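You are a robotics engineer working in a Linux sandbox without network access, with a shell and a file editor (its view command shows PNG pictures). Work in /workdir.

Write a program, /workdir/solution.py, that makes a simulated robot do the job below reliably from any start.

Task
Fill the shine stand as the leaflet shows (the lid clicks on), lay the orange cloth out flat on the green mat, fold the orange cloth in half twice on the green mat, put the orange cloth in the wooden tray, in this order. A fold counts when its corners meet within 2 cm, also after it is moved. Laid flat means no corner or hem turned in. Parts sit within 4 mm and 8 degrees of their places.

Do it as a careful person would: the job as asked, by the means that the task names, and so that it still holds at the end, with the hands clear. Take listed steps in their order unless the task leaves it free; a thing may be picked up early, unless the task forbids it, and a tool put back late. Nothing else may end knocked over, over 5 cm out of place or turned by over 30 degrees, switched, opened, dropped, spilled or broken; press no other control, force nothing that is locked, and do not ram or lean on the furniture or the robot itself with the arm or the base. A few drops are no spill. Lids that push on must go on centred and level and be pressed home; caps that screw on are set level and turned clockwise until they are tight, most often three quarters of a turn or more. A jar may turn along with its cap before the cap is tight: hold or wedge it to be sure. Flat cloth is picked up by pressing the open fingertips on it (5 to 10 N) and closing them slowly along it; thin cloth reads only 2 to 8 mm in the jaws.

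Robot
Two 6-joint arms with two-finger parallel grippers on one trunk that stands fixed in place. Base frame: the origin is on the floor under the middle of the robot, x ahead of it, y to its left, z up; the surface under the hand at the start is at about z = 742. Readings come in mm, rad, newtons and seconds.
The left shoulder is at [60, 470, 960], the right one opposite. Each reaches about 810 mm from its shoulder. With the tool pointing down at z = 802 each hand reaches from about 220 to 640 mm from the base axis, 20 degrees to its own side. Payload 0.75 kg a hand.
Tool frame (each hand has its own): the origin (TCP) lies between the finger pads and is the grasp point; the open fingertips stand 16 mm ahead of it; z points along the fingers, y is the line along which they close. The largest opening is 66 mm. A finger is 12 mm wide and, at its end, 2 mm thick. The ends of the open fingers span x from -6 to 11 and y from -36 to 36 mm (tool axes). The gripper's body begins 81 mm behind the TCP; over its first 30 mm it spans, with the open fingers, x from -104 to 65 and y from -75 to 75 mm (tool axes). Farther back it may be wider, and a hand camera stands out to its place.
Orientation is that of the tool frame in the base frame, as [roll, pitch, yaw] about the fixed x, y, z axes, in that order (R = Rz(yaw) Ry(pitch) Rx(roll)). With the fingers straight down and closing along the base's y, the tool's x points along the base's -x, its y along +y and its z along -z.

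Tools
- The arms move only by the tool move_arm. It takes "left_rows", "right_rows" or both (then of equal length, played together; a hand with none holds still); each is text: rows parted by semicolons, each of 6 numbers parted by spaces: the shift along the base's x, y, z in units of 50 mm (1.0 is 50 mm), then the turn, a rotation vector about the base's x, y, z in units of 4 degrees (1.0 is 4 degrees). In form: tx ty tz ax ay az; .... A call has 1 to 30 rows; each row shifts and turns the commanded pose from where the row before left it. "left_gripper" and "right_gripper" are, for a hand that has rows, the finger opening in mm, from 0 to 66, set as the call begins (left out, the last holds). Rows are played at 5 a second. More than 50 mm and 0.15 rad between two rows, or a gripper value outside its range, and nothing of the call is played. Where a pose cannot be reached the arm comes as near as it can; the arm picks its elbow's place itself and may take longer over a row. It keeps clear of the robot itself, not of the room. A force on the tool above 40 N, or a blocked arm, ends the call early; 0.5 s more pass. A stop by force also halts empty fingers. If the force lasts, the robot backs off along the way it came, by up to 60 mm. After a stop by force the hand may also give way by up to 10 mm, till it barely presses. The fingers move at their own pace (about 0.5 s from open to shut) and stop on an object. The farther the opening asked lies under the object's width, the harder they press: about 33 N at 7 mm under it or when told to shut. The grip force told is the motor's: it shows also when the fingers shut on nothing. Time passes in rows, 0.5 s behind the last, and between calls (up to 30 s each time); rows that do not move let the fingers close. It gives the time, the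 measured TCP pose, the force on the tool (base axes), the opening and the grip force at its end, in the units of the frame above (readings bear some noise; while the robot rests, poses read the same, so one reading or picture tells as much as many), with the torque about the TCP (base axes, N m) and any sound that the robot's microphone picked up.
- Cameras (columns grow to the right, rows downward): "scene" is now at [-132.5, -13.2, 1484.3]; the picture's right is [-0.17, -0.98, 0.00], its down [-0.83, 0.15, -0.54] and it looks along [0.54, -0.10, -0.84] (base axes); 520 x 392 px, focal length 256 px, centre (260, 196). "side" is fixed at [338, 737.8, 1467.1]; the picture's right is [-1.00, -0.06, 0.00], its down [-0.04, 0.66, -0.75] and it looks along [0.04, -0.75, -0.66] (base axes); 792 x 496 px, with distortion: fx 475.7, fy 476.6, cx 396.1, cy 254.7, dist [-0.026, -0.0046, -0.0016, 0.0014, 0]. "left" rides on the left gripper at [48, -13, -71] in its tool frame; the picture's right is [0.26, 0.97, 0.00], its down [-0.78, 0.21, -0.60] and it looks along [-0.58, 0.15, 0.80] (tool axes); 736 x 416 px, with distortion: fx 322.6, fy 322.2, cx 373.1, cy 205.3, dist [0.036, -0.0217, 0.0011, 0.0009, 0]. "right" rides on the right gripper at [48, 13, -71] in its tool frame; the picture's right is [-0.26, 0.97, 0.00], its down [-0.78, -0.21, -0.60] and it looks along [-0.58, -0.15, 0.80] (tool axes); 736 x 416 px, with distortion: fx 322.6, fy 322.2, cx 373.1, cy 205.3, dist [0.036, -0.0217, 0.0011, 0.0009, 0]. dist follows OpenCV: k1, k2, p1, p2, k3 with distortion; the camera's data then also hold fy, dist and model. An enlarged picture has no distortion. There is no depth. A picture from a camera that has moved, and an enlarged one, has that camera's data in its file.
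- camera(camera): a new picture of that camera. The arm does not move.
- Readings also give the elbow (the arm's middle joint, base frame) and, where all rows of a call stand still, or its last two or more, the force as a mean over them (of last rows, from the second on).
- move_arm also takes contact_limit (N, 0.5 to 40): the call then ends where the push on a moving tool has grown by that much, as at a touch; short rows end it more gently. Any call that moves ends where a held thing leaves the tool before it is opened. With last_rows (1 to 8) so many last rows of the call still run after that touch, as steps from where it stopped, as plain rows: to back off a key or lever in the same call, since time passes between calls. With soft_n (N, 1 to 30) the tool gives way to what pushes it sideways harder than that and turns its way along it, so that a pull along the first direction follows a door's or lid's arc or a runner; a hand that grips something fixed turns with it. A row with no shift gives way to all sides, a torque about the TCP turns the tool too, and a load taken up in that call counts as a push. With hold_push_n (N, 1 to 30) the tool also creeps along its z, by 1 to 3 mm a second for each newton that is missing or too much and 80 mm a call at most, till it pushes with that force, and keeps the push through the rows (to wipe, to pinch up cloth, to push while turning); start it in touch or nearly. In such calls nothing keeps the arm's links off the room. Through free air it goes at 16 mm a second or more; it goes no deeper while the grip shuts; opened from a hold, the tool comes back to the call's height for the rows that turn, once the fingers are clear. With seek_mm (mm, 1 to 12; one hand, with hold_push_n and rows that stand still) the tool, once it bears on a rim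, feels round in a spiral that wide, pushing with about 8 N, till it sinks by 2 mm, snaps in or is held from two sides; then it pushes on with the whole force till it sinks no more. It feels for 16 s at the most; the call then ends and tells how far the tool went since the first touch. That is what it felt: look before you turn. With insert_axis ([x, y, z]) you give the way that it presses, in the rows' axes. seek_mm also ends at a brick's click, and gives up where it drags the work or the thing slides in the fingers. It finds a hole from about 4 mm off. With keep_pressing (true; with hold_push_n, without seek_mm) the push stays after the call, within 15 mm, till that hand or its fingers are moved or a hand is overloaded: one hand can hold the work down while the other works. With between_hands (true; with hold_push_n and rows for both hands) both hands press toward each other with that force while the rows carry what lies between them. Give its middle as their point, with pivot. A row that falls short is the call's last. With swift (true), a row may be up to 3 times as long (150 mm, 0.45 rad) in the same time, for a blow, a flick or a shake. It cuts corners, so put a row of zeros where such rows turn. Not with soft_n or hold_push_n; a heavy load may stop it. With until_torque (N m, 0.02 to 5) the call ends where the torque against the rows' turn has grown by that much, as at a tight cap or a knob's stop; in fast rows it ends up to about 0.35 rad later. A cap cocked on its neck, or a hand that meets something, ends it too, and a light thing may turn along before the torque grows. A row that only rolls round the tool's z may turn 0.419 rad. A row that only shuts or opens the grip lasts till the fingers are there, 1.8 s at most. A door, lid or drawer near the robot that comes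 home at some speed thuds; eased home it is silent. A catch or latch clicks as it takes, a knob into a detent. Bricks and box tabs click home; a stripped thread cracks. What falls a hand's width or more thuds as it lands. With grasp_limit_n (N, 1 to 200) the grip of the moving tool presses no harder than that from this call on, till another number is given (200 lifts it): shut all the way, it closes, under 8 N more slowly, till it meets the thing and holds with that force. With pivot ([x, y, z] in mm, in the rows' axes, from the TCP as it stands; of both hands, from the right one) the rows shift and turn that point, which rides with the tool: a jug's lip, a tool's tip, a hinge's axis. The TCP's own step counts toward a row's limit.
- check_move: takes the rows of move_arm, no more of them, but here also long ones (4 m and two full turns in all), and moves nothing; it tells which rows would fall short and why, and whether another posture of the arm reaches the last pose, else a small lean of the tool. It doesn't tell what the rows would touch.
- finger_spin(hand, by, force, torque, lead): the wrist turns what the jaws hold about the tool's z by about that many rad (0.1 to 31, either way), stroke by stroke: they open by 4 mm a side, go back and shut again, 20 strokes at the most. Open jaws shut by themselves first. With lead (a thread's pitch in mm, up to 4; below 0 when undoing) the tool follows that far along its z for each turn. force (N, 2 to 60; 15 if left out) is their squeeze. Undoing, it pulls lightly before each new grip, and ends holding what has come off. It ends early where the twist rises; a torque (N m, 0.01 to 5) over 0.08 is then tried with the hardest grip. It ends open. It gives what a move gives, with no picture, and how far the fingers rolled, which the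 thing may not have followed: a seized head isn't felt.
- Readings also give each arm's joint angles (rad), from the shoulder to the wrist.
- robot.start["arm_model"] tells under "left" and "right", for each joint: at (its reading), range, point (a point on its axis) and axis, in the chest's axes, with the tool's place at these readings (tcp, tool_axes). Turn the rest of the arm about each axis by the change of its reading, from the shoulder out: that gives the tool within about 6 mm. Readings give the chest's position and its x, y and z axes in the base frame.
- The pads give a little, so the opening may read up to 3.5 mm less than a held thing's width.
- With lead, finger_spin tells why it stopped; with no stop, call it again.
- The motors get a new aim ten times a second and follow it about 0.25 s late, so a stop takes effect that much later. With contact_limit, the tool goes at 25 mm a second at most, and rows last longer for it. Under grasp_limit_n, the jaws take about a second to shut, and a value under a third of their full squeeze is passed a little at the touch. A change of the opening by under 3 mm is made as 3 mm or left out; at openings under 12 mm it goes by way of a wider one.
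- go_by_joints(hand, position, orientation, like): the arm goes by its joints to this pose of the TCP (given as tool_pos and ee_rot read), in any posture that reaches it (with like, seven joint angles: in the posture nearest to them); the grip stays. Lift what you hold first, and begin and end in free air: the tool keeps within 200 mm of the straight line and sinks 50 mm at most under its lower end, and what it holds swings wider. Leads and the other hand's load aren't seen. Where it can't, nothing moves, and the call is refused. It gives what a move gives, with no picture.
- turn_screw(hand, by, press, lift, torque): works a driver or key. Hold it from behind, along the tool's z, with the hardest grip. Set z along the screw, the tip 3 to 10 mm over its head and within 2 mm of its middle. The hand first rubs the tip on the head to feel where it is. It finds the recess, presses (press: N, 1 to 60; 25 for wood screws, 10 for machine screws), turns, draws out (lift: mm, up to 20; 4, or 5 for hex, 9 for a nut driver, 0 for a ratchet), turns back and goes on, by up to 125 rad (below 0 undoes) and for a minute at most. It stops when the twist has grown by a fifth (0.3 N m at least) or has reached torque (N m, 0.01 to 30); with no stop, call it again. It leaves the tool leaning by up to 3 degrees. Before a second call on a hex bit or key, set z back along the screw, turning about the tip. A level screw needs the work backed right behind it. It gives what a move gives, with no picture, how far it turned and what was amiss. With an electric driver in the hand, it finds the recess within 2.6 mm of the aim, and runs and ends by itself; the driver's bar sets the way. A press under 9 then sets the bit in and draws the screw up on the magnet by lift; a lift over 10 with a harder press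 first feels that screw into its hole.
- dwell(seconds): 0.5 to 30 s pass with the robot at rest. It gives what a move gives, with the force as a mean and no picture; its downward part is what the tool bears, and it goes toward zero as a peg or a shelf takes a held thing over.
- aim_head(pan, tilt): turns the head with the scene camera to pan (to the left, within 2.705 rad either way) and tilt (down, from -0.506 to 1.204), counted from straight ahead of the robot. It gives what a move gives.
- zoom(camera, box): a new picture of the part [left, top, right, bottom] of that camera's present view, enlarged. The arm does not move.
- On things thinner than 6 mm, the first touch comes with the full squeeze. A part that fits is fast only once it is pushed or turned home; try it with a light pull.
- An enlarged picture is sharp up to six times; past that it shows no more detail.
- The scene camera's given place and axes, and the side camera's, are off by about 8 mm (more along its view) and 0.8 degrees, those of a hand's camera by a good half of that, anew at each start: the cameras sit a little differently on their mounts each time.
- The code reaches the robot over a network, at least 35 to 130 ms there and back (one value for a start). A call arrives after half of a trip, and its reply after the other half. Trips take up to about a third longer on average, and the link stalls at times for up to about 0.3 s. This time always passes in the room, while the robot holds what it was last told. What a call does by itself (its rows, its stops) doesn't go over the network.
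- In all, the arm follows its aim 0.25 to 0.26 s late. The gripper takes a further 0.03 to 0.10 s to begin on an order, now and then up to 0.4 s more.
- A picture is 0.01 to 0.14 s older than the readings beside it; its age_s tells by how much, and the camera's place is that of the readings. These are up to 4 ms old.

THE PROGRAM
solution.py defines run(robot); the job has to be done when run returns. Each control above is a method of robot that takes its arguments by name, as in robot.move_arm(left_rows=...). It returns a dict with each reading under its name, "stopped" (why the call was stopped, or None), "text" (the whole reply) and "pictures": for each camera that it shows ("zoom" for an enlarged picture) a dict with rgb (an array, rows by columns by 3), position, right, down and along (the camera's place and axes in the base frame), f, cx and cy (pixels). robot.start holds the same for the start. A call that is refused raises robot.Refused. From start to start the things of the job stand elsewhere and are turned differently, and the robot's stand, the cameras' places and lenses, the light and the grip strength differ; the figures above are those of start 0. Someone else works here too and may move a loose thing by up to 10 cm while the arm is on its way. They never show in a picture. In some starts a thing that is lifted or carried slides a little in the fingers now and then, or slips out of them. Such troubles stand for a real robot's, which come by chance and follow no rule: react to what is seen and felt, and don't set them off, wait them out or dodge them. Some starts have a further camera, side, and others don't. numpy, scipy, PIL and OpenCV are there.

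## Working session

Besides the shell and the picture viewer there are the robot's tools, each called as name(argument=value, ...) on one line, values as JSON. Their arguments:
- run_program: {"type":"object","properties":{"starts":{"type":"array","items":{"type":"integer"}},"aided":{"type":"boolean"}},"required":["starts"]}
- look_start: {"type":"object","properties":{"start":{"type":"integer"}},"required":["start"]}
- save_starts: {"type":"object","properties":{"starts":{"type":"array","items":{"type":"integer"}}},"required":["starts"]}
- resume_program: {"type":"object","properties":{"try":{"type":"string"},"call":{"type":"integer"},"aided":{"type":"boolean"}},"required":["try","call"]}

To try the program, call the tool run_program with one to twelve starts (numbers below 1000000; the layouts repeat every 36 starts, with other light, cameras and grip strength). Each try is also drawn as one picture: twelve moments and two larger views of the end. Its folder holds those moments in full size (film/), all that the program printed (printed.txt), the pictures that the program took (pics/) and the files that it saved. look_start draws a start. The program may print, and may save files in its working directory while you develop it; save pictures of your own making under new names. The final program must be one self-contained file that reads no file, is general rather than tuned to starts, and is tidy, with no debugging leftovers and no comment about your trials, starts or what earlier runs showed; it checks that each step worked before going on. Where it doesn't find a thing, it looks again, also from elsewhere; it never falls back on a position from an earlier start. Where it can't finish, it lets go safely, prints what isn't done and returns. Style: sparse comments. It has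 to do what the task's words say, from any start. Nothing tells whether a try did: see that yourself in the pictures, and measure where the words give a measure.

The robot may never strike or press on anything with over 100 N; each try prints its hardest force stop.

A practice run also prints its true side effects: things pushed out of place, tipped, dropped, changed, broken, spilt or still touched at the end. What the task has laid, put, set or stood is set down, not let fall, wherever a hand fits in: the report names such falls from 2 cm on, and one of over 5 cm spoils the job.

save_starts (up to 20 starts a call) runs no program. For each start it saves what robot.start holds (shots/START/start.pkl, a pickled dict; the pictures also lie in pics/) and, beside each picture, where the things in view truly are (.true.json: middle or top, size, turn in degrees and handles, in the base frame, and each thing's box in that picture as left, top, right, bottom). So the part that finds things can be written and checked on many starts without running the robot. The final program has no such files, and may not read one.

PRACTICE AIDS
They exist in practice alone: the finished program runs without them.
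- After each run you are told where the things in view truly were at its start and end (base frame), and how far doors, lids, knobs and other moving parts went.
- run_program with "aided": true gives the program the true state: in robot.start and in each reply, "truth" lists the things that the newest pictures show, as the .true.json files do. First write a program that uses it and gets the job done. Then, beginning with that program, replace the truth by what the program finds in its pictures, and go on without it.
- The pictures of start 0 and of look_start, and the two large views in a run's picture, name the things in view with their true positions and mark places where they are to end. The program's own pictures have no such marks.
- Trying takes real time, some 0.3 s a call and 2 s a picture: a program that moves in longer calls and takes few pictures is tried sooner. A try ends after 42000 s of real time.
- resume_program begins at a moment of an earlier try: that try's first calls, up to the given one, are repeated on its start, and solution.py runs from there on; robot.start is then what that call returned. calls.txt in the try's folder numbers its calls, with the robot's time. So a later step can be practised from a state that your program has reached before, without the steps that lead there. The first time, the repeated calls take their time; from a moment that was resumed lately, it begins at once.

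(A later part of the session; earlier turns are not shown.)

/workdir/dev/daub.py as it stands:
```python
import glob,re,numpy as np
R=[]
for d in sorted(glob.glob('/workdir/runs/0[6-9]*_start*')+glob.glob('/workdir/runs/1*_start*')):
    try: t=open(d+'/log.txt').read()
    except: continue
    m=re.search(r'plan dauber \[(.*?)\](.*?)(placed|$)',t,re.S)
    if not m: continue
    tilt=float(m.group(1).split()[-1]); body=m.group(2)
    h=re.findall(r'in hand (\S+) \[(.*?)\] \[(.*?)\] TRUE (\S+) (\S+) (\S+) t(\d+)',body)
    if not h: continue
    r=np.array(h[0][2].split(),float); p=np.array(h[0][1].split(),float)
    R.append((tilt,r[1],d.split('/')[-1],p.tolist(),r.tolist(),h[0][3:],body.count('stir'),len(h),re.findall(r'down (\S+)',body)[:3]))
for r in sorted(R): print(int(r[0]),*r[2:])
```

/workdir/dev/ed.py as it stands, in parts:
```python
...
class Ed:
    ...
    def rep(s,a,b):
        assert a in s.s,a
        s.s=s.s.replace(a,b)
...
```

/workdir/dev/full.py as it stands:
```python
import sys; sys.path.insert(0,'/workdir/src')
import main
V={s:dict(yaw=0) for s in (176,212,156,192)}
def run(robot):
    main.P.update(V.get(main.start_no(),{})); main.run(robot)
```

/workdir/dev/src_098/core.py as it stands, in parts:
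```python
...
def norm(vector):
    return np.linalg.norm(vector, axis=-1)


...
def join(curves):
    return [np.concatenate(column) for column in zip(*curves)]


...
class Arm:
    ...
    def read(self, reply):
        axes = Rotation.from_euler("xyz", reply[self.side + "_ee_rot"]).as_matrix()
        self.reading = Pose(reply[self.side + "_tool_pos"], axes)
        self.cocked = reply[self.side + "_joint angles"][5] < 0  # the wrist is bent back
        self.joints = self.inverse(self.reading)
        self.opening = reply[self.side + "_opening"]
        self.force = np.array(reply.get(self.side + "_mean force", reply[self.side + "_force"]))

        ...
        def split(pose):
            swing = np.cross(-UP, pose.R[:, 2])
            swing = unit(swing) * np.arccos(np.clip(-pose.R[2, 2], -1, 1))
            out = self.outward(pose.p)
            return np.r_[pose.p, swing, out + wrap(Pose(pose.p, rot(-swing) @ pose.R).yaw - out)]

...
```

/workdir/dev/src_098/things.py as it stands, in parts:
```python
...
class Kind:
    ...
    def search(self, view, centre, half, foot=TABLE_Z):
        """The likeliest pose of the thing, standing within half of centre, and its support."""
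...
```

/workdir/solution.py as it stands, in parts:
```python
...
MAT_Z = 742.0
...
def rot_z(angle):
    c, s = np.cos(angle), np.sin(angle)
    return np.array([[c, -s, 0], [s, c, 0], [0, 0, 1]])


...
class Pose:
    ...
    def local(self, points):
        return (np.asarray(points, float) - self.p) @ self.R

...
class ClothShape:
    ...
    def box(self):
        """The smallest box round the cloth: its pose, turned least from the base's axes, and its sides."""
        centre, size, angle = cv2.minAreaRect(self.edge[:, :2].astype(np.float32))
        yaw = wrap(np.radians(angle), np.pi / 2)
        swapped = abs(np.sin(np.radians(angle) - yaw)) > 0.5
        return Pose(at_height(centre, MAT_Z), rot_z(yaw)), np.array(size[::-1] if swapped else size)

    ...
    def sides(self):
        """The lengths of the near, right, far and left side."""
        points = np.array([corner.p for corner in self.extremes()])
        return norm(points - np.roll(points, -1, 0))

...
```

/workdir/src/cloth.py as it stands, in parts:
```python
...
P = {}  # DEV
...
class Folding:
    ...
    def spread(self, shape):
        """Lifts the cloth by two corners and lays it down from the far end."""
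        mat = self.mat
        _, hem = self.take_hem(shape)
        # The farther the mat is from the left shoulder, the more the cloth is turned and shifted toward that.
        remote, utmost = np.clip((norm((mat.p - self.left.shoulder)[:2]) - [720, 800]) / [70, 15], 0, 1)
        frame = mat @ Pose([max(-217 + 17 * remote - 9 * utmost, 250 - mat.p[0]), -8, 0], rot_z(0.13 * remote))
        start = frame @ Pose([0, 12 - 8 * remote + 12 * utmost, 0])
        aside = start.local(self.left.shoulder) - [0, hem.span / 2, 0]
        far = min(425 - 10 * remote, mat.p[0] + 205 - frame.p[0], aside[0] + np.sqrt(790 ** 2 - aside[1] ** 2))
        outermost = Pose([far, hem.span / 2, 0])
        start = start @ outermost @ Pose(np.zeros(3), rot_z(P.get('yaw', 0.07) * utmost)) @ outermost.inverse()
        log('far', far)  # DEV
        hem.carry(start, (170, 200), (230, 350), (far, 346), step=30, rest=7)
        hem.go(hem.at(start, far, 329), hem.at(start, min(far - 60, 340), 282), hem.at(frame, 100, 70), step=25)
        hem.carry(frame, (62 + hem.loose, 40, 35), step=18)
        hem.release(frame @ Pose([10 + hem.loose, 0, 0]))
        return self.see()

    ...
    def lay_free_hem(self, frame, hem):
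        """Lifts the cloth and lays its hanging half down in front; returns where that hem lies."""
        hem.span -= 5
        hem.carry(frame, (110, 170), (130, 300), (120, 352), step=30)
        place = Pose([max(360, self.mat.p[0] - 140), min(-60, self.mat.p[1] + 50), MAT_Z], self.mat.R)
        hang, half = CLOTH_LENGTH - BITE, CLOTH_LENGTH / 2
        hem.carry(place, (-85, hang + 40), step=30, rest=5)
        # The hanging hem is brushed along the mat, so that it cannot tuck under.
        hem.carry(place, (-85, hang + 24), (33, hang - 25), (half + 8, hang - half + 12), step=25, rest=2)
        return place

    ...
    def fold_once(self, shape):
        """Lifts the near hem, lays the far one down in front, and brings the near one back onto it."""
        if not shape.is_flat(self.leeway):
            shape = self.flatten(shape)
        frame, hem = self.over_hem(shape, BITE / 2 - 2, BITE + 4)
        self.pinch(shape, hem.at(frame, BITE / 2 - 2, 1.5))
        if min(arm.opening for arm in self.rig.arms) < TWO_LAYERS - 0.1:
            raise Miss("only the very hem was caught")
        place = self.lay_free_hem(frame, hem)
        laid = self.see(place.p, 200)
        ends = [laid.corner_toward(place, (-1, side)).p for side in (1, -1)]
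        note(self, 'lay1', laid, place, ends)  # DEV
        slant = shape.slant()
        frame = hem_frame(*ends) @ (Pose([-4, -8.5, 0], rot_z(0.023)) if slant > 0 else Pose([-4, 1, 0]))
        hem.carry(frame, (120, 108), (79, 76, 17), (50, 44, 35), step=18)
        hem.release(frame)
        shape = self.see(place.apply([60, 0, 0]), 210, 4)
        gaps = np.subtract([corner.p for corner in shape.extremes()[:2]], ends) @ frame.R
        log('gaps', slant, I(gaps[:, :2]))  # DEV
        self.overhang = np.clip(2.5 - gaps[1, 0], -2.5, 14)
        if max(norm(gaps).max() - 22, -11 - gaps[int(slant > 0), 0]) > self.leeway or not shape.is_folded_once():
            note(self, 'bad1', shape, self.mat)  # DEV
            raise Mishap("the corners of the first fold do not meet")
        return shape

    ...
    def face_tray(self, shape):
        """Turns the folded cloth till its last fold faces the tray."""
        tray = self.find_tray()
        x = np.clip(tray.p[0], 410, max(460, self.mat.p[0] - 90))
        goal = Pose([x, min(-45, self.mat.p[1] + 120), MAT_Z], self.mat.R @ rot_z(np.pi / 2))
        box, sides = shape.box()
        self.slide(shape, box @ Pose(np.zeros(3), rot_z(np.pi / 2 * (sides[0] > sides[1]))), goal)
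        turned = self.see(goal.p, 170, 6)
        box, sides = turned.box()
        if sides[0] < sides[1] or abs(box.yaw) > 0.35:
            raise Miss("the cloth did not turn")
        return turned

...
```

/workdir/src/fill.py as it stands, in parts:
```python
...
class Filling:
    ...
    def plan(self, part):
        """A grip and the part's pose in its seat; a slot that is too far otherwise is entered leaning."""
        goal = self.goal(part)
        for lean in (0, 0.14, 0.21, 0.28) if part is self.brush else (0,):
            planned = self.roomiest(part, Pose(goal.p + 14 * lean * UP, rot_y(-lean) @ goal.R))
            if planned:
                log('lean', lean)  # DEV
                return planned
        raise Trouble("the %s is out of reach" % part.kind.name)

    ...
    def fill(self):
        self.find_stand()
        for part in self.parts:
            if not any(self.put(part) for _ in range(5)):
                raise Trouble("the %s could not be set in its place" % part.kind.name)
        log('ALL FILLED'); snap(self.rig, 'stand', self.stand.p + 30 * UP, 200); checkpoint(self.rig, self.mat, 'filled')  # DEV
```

View /workdir/tmp/v.png

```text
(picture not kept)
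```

```bash
cd /workdir && cat > tmp/b.py <<'E'
import glob,re,os
rows=[]
for f in sorted(glob.glob('runs/*_start*/log.txt')):
    n=int(f.split('/')[1][:3])
    if n<84: continue
    L=open(f).read().split('\n')
    for i,l in enumerate(L):
        if l.startswith('gaps '):
            s=int(l.split()[1]); g=eval(l.split()[2])
            rest=[]
            for m in L[i+1:]:
                if m.startswith('gaps '): break
                if m.startswith(('RESULT f1','RESULT f2','RESULT pat','RESULT stow')): rest.append(m.split()[1]+':'+m.split()[5])
                if m.startswith('NOTE bad1'):
                    c=eval(m.split()[3]); import numpy as np; c=np.array(c); rest.append('BAD %d %d'%(np.linalg.norm(c[0]-c[3]),np.linalg.norm(c[1]-c[2]))); break
            rows.append((g[int(s>0)][0],s,g,f.split('/')[1],' '.join(rest)))
rows.sort(key=lambda r:r[0])
for r in rows[:36]: print(*r)
import numpy as np
for lo,hi in((-12,-8),(-8,-5),(-5,-2),(-2,2),(2,20)):
    v=[int(re.search('stow:(\d+)',r[4])[1]) for r in rows if lo<r[0]<=hi and 'stow' in r[4]]
    print(lo,hi,len(v),np.mean(v).round(1),sum(x>20 for x in v))
E
python3 tmp/b.py 2>/dev/null
```

```text
-16 -1 [[-16, 1], [5, 1]] 100_start212 f1:23 f2:18 pat:18 stow:18
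-13 1 [[-17, 4], [-13, 8]] 100_start176 BAD 18 16
-12 1 [[-7, 0], [-12, -8]] 100_start212 BAD 5 10
-10 1 [[-10, 1], [-10, -3]] 100_start48 BAD 21 13
-9 -1 [[-9, -9], [-8, 1]] 086_start0 f1:12 f2:26 stow:26
-9 1 [[-4, 1], [-9, -3]] 088_start224 f1:9 f2:21 stow:13
-9 1 [[-8, 2], [-9, -11]] 100_start68 f1:9 f2:17 pat:17 stow:16
-8 1 [[-1, 0], [-8, -7]] 096_start0 f1:12 f2:16 pat:16 stow:13
-7 1 [[-3, 2], [-7, -9]] 085_start5 f1:7 f2:15 stow:13
-7 1 [[-5, 2], [-7, -7]] 087_start5 f1:7
-7 1 [[-9, 1], [-7, -7]] 100_start140 f1:8 f2:14 pat:17 stow:20
-6 1 [[-7, 0], [-6, -8]] 095_start300 f1:10 f2:17 stow:18
-6 1 [[-5, 0], [-6, -11]] 095_start44 f1:10 f2:13 stow:13
-6 1 [[-6, 3], [-6, -10]] 100_start32 f1:9 f2:18 pat:18 stow:18
-4 1 [[-14, 4], [-4, -5]] 087_start13 f1:17
-4 1 [[-6, 2], [-4, -10]] 094_start368 f1:9
-3 1 [[-7, 1], [-3, -9]] 085_start16 f1:11 f2:15 stow:16
-3 -1 [[-3, 0], [-6, -1]] 086_start3 f1:14 f2:31 stow:18
-3 1 [[-6, 1], [-3, -11]] 086_start5 f1:9
-3 -1 [[-3, -3], [-12, 0]] 087_start14 BAD 22 6
-3 1 [[-7, 1], [-3, -10]] 094_start401 f1:9 f2:15 stow:14
-3 1 [[-4, 2], [-3, -10]] 095_start296 f1:8 f2:16 stow:12
-3 1 [[-5, 1], [-3, -9]] 095_start41 f1:9 f2:16 stow:15
-3 1 [[-8, 2], [-3, -11]] 100_start104 f1:12 f2:15 pat:14 stow:11
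-2 1 [[-7, 1], [-2, -11]] 087_start8 f1:9
-2 1 [[-3, 0], [-2, -11]] 096_start14 f1:9 f2:17 pat:13 stow:12
-2 1 [[-13, 2], [-2, -5]] 100_start156 f1:16 stow:17
-1 1 [[-6, 1], [-1, -15]] 085_start12 f1:11 f2:15 stow:14
-1 1 [[-6, 0], [-1, -14]] 085_start14 f1:12
-1 1 [[-6, 1], [-1, -12]] 086_start13 f1:9
-1 1 [[-2, 1], [-1, -10]] 086_start5 f1:12 f2:13 stow:12
-1 1 [[-5, 1], [-1, -12]] 087_start16 f1:10
-1 1 [[-2, 1], [-1, -3]] 087_start3 f1:12 f2:14 stow:10
-1 1 [[-5, 1], [-1, -10]] 095_start260 f1:9 f2:15 stow:22
-1 1 [[-10, 2], [-1, -10]] 100_start12 f1:9 f2:14 pat:13 stow:14
0 -1 [[0, -2], [-9, -1]] 086_start13 BAD 33 7
-12 -8 4 17.0 1
-8 -5 5 16.4 0
-5 -2 8 14.4 0
-2 2 34 16.9 8
2 20 29 16.0 4
```

```bash
cd /workdir && PYTHONPATH=dev python3 - <<'E'
from ed import Ed
with Ed('src/cloth.py') as e:
    e.rep("""        remote, utmost = np.clip((norm((mat.p - self.left.shoulder)[:2]) - [720, 800]) / [70, 15], 0, 1)
        frame = mat @ Pose([max(-217 + 17 * remote - 9 * utmost, 250 - mat.p[0]), -8, 0], rot_z(0.13 * remote))
""","""        shoulder = self.left.shoulder + self.left.calibration[12:]
        remote, utmost = np.clip((norm((mat.p - shoulder)[:2]) - [720, 800]) / [70, 15], 0, 1)
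        frame = mat @ Pose([max(-217 + 17 * remote - 4 * utmost, 250 - mat.p[0]), -8, 0], rot_z(0.13 * remote))
""")
    e.rep("aside = start.local(self.left.shoulder)","aside = start.local(shoulder)")
    e.rep("rot_z(P.get('yaw', 0.07) * utmost)","rot_z(0.07 * utmost)")
    e.rep("place = Pose([max(360, self.mat.p[0] - 140), min(-60, self.mat.p[1] + 50), MAT_Z], self.mat.R)","place = Pose([max(360, self.mat.p[0] - 140), min(-60, self.mat.p[1] + 40), MAT_Z], self.mat.R)")
    e.rep("-11 - gaps[int(slant > 0), 0]","-16 - gaps[int(slant > 0), 0]")
    e.rep("if sides[0] < sides[1] or abs(box.yaw) > 0.35:","if sides[0] < sides[1] or not -0.55 < box.yaw < 0.35:")
with Ed('src/fill.py') as e:
    e.rep("(0, 0.14, 0.21, 0.28)","(0, 0.2, 0.28)")
E
sed -i 's/^V=.*/V={}/' dev/full.py; cp dev/full.py solution.py; grep -n "lean" runs/100_start*/log.txt | grep -v "lean 0$" ; python3 dev/daub.py 2>/dev/null | tail -30; cat dev/ed.py
```

```text
runs/100_start104/log.txt:27:lean 0.21
runs/100_start140/log.txt:33:lean 0.21
runs/100_start176/log.txt:27:lean 0.21
runs/100_start212/log.txt:27:lean 0.14
runs/100_start32/log.txt:61:lean 0.21
runs/100_start68/log.txt:27:lean 0.21
28 081_start116 [0.3, -0.1, -0.5] [0.6, -0.8, -0.1] ('-0.6', '-0.5', '0.0', '1') 0 1 ['25.2', '20.5', '-0.4']
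28 080_start77 [1.2, -0.1, -0.9] [0.1, -0.5, -0.0] ('0.2', '-0.2', '-1.7', '1') 1 1 ['27.5', '1.3']
28 084_start185 [0.0, 0.4, -0.4] [0.5, -0.5, -0.1] ('-0.0', '-0.3', '-0.9', '1') 0 1 ['22.8', '0.6']
28 080_start88 [0.3, 0.2, -0.6] [-0.5, -0.4, 0.1] ('-0.6', '-0.3', '1.2', '1') 4 2 ['28.7', '28.7', '29.8']
28 084_start196 [0.4, 0.1, -1.6] [-0.3, -0.2, 0.1] ('-0.4', '-0.1', '0.5', '1') 0 1 ['22.8', '-0.5']
28 088_start224 [0.8, -0.0, -1.2] [-0.5, 0.2, 0.1] ('-0.5', '-0.4', '-0.2', '3') 4 2 ['29.6', '30.4', '29.6']
28 095_start260 [0.9, -0.3, -2.1] [0.4, 0.4, -0.1] ('0.7', '0.3', '-0.4', '2') 0 1 ['23.5', '17.4', '-0.2']
34 080_start84 [1.1, -0.1, -1.6] [-0.4, -2.9, 0.1] ('-0.1', '-0.3', '-0.7', '0') 0 1 ['22.7', '-0.0']
34 095_start372 [1.0, -0.4, -1.8] [-0.1, -2.6, 0.0] ('0.4', '-0.4', '-0.3', '1') 0 1 ['25.0', '16.4', '0.2']
34 081_start156 [1.2, -0.5, -1.9] [-0.0, -2.5, -0.0] ('-0.7', '-0.8', '0.4', '1') 0 1 ['25.7', '21.2', '-0.3']
34 100_start192 [1.1, 0.2, -2.4] [0.8, -2.2, -0.1] ('0.0', '-0.7', '-0.8', '1') 0 1 ['20.7', '0.5']
34 095_start300 [0.7, 0.0, -1.8] [0.0, -1.9, -0.1] ('0.2', '-0.2', '-0.6', '0') 0 1 ['24.4', '19.1', '-0.0']
34 100_start120 [0.3, -0.0, -0.8] [-0.6, -1.9, 0.1] ('-0.1', '0.3', '0.2', '1') 0 1 ['22.6', '-0.4']
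34 084_start192 [1.5, -0.2, -2.2] [-0.3, -1.8, 0.1] ('0.0', '-0.2', '-0.2', '0') 0 1 ['21.3', '0.2']
34 100_start84 [1.0, -0.2, -1.2] [-1.0, -1.8, 0.1] ('-0.4', '0.0', '0.4', '1') 0 1 ['26.2', '22.4', '-0.1']
34 095_start336 [1.0, -0.0, -1.6] [-1.0, -1.7, 0.0] ('0.6', '0.1', '0.2', '1') 1 1 ['26.7', '24.1', '21.7']
34 100_start48 [1.3, 0.4, -1.8] [-0.3, -1.7, 0.1] ('0.5', '-0.4', '0.1', '0') 0 1 ['23.2', '17.9', '0.4']
34 095_start48 [0.8, -0.4, -0.7] [-0.0, -1.6, 0.0] ('-0.4', '-0.4', '0.2', '0') 0 1 ['23.5', '16.9', '-0.2']
34 084_start228 [0.4, -0.3, -1.3] [-0.1, -1.4, 0.0] ('0.0', '0.1', '-1.0', '0') 0 1 ['21.5', '0.4']
34 095_start264 [1.0, -0.1, -1.3] [-0.4, -0.6, 0.1] ('0.1', '-0.1', '-0.1', '1') 0 1 ['21.3', '-0.2']
34 081_start120 [0.1, 0.2, -1.1] [-0.5, -0.1, 0.2] ('-0.2', '-0.3', '-0.5', '2') 12 3 ['29.6', '31.8', '30.5']
34 100_start12 [0.8, 0.2, -2.1] [0.9, 0.3, -0.2] ('-0.3', '-0.6', '-1.0', '1') 0 1 ['24.7', '19.4', '0.9']
34 100_start156 [0.9, 0.0, -2.2] [-0.1, 0.4, 0.0] ('-0.4', '0.1', '-0.1', '2') 0 1 ['23.7', '16.4', '0.1']
34 072_start12 [1.3, -0.3, -2.5] [0.6, 1.4, -0.1] ('-0.1', '-0.2', '-0.4', '3') 3 1 ['30.0', '35.3', '30.1']
40 100_start140 [1.0, -0.2, -2.2] [-0.2, -2.6, 0.1] ('-0.2', '-0.6', '-0.8', '1') 1 1 ['26.8', '24.2', '22.1']
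40 100_start32 [0.4, 0.3, -1.5] [0.1, -2.5, -0.1] ('0.4', '-0.5', '-0.2', '1') 12 4 ['30.1', '31.5', '32.1']
40 100_start212 [0.8, -0.2, -2.2] [0.3, -2.3, -0.1] ('0.9', '-0.8', '-0.6', '1') 0 1 ['22.6', '0.7']
40 100_start176 [0.4, 0.1, -2.0] [1.1, -2.1, -0.1] ('0.5', '-0.6', '-0.6', '1') 0 1 ['20.9', '0.7']
40 100_start104 [0.3, -0.2, -1.0] [0.1, -1.9, -0.1] ('0.2', '-0.7', '-0.4', '0') 4 2 ['29.6', '36.6', '29.1']
40 100_start68 [0.7, 0.2, -2.2] [-0.9, -1.7, 0.1] ('0.9', '0.0', '-0.7', '1') 3 1 ['30.4', '33.0', '30.6']
"tiny editor: with Ed(path) as e: e.rep(a,b); e.cut(a,b,new)"
class Ed:
    def __init__(s,p): s.p='/workdir/'+p; s.s=open(s.p).read()
    def __enter__(s): return s
    def __exit__(s,t,*a):
        if t is None: open(s.p,'w').write(s.s)
    def rep(s,a,b):
        assert a in s.s,a
        s.s=s.s.replace(a,b)
    def cut(s,a,b,new):
        i=s.s.index(a); j=len(s.s) if b is None else s.s.index(b,i); s.s=s.s[:i]+new+s.s[j:]
```

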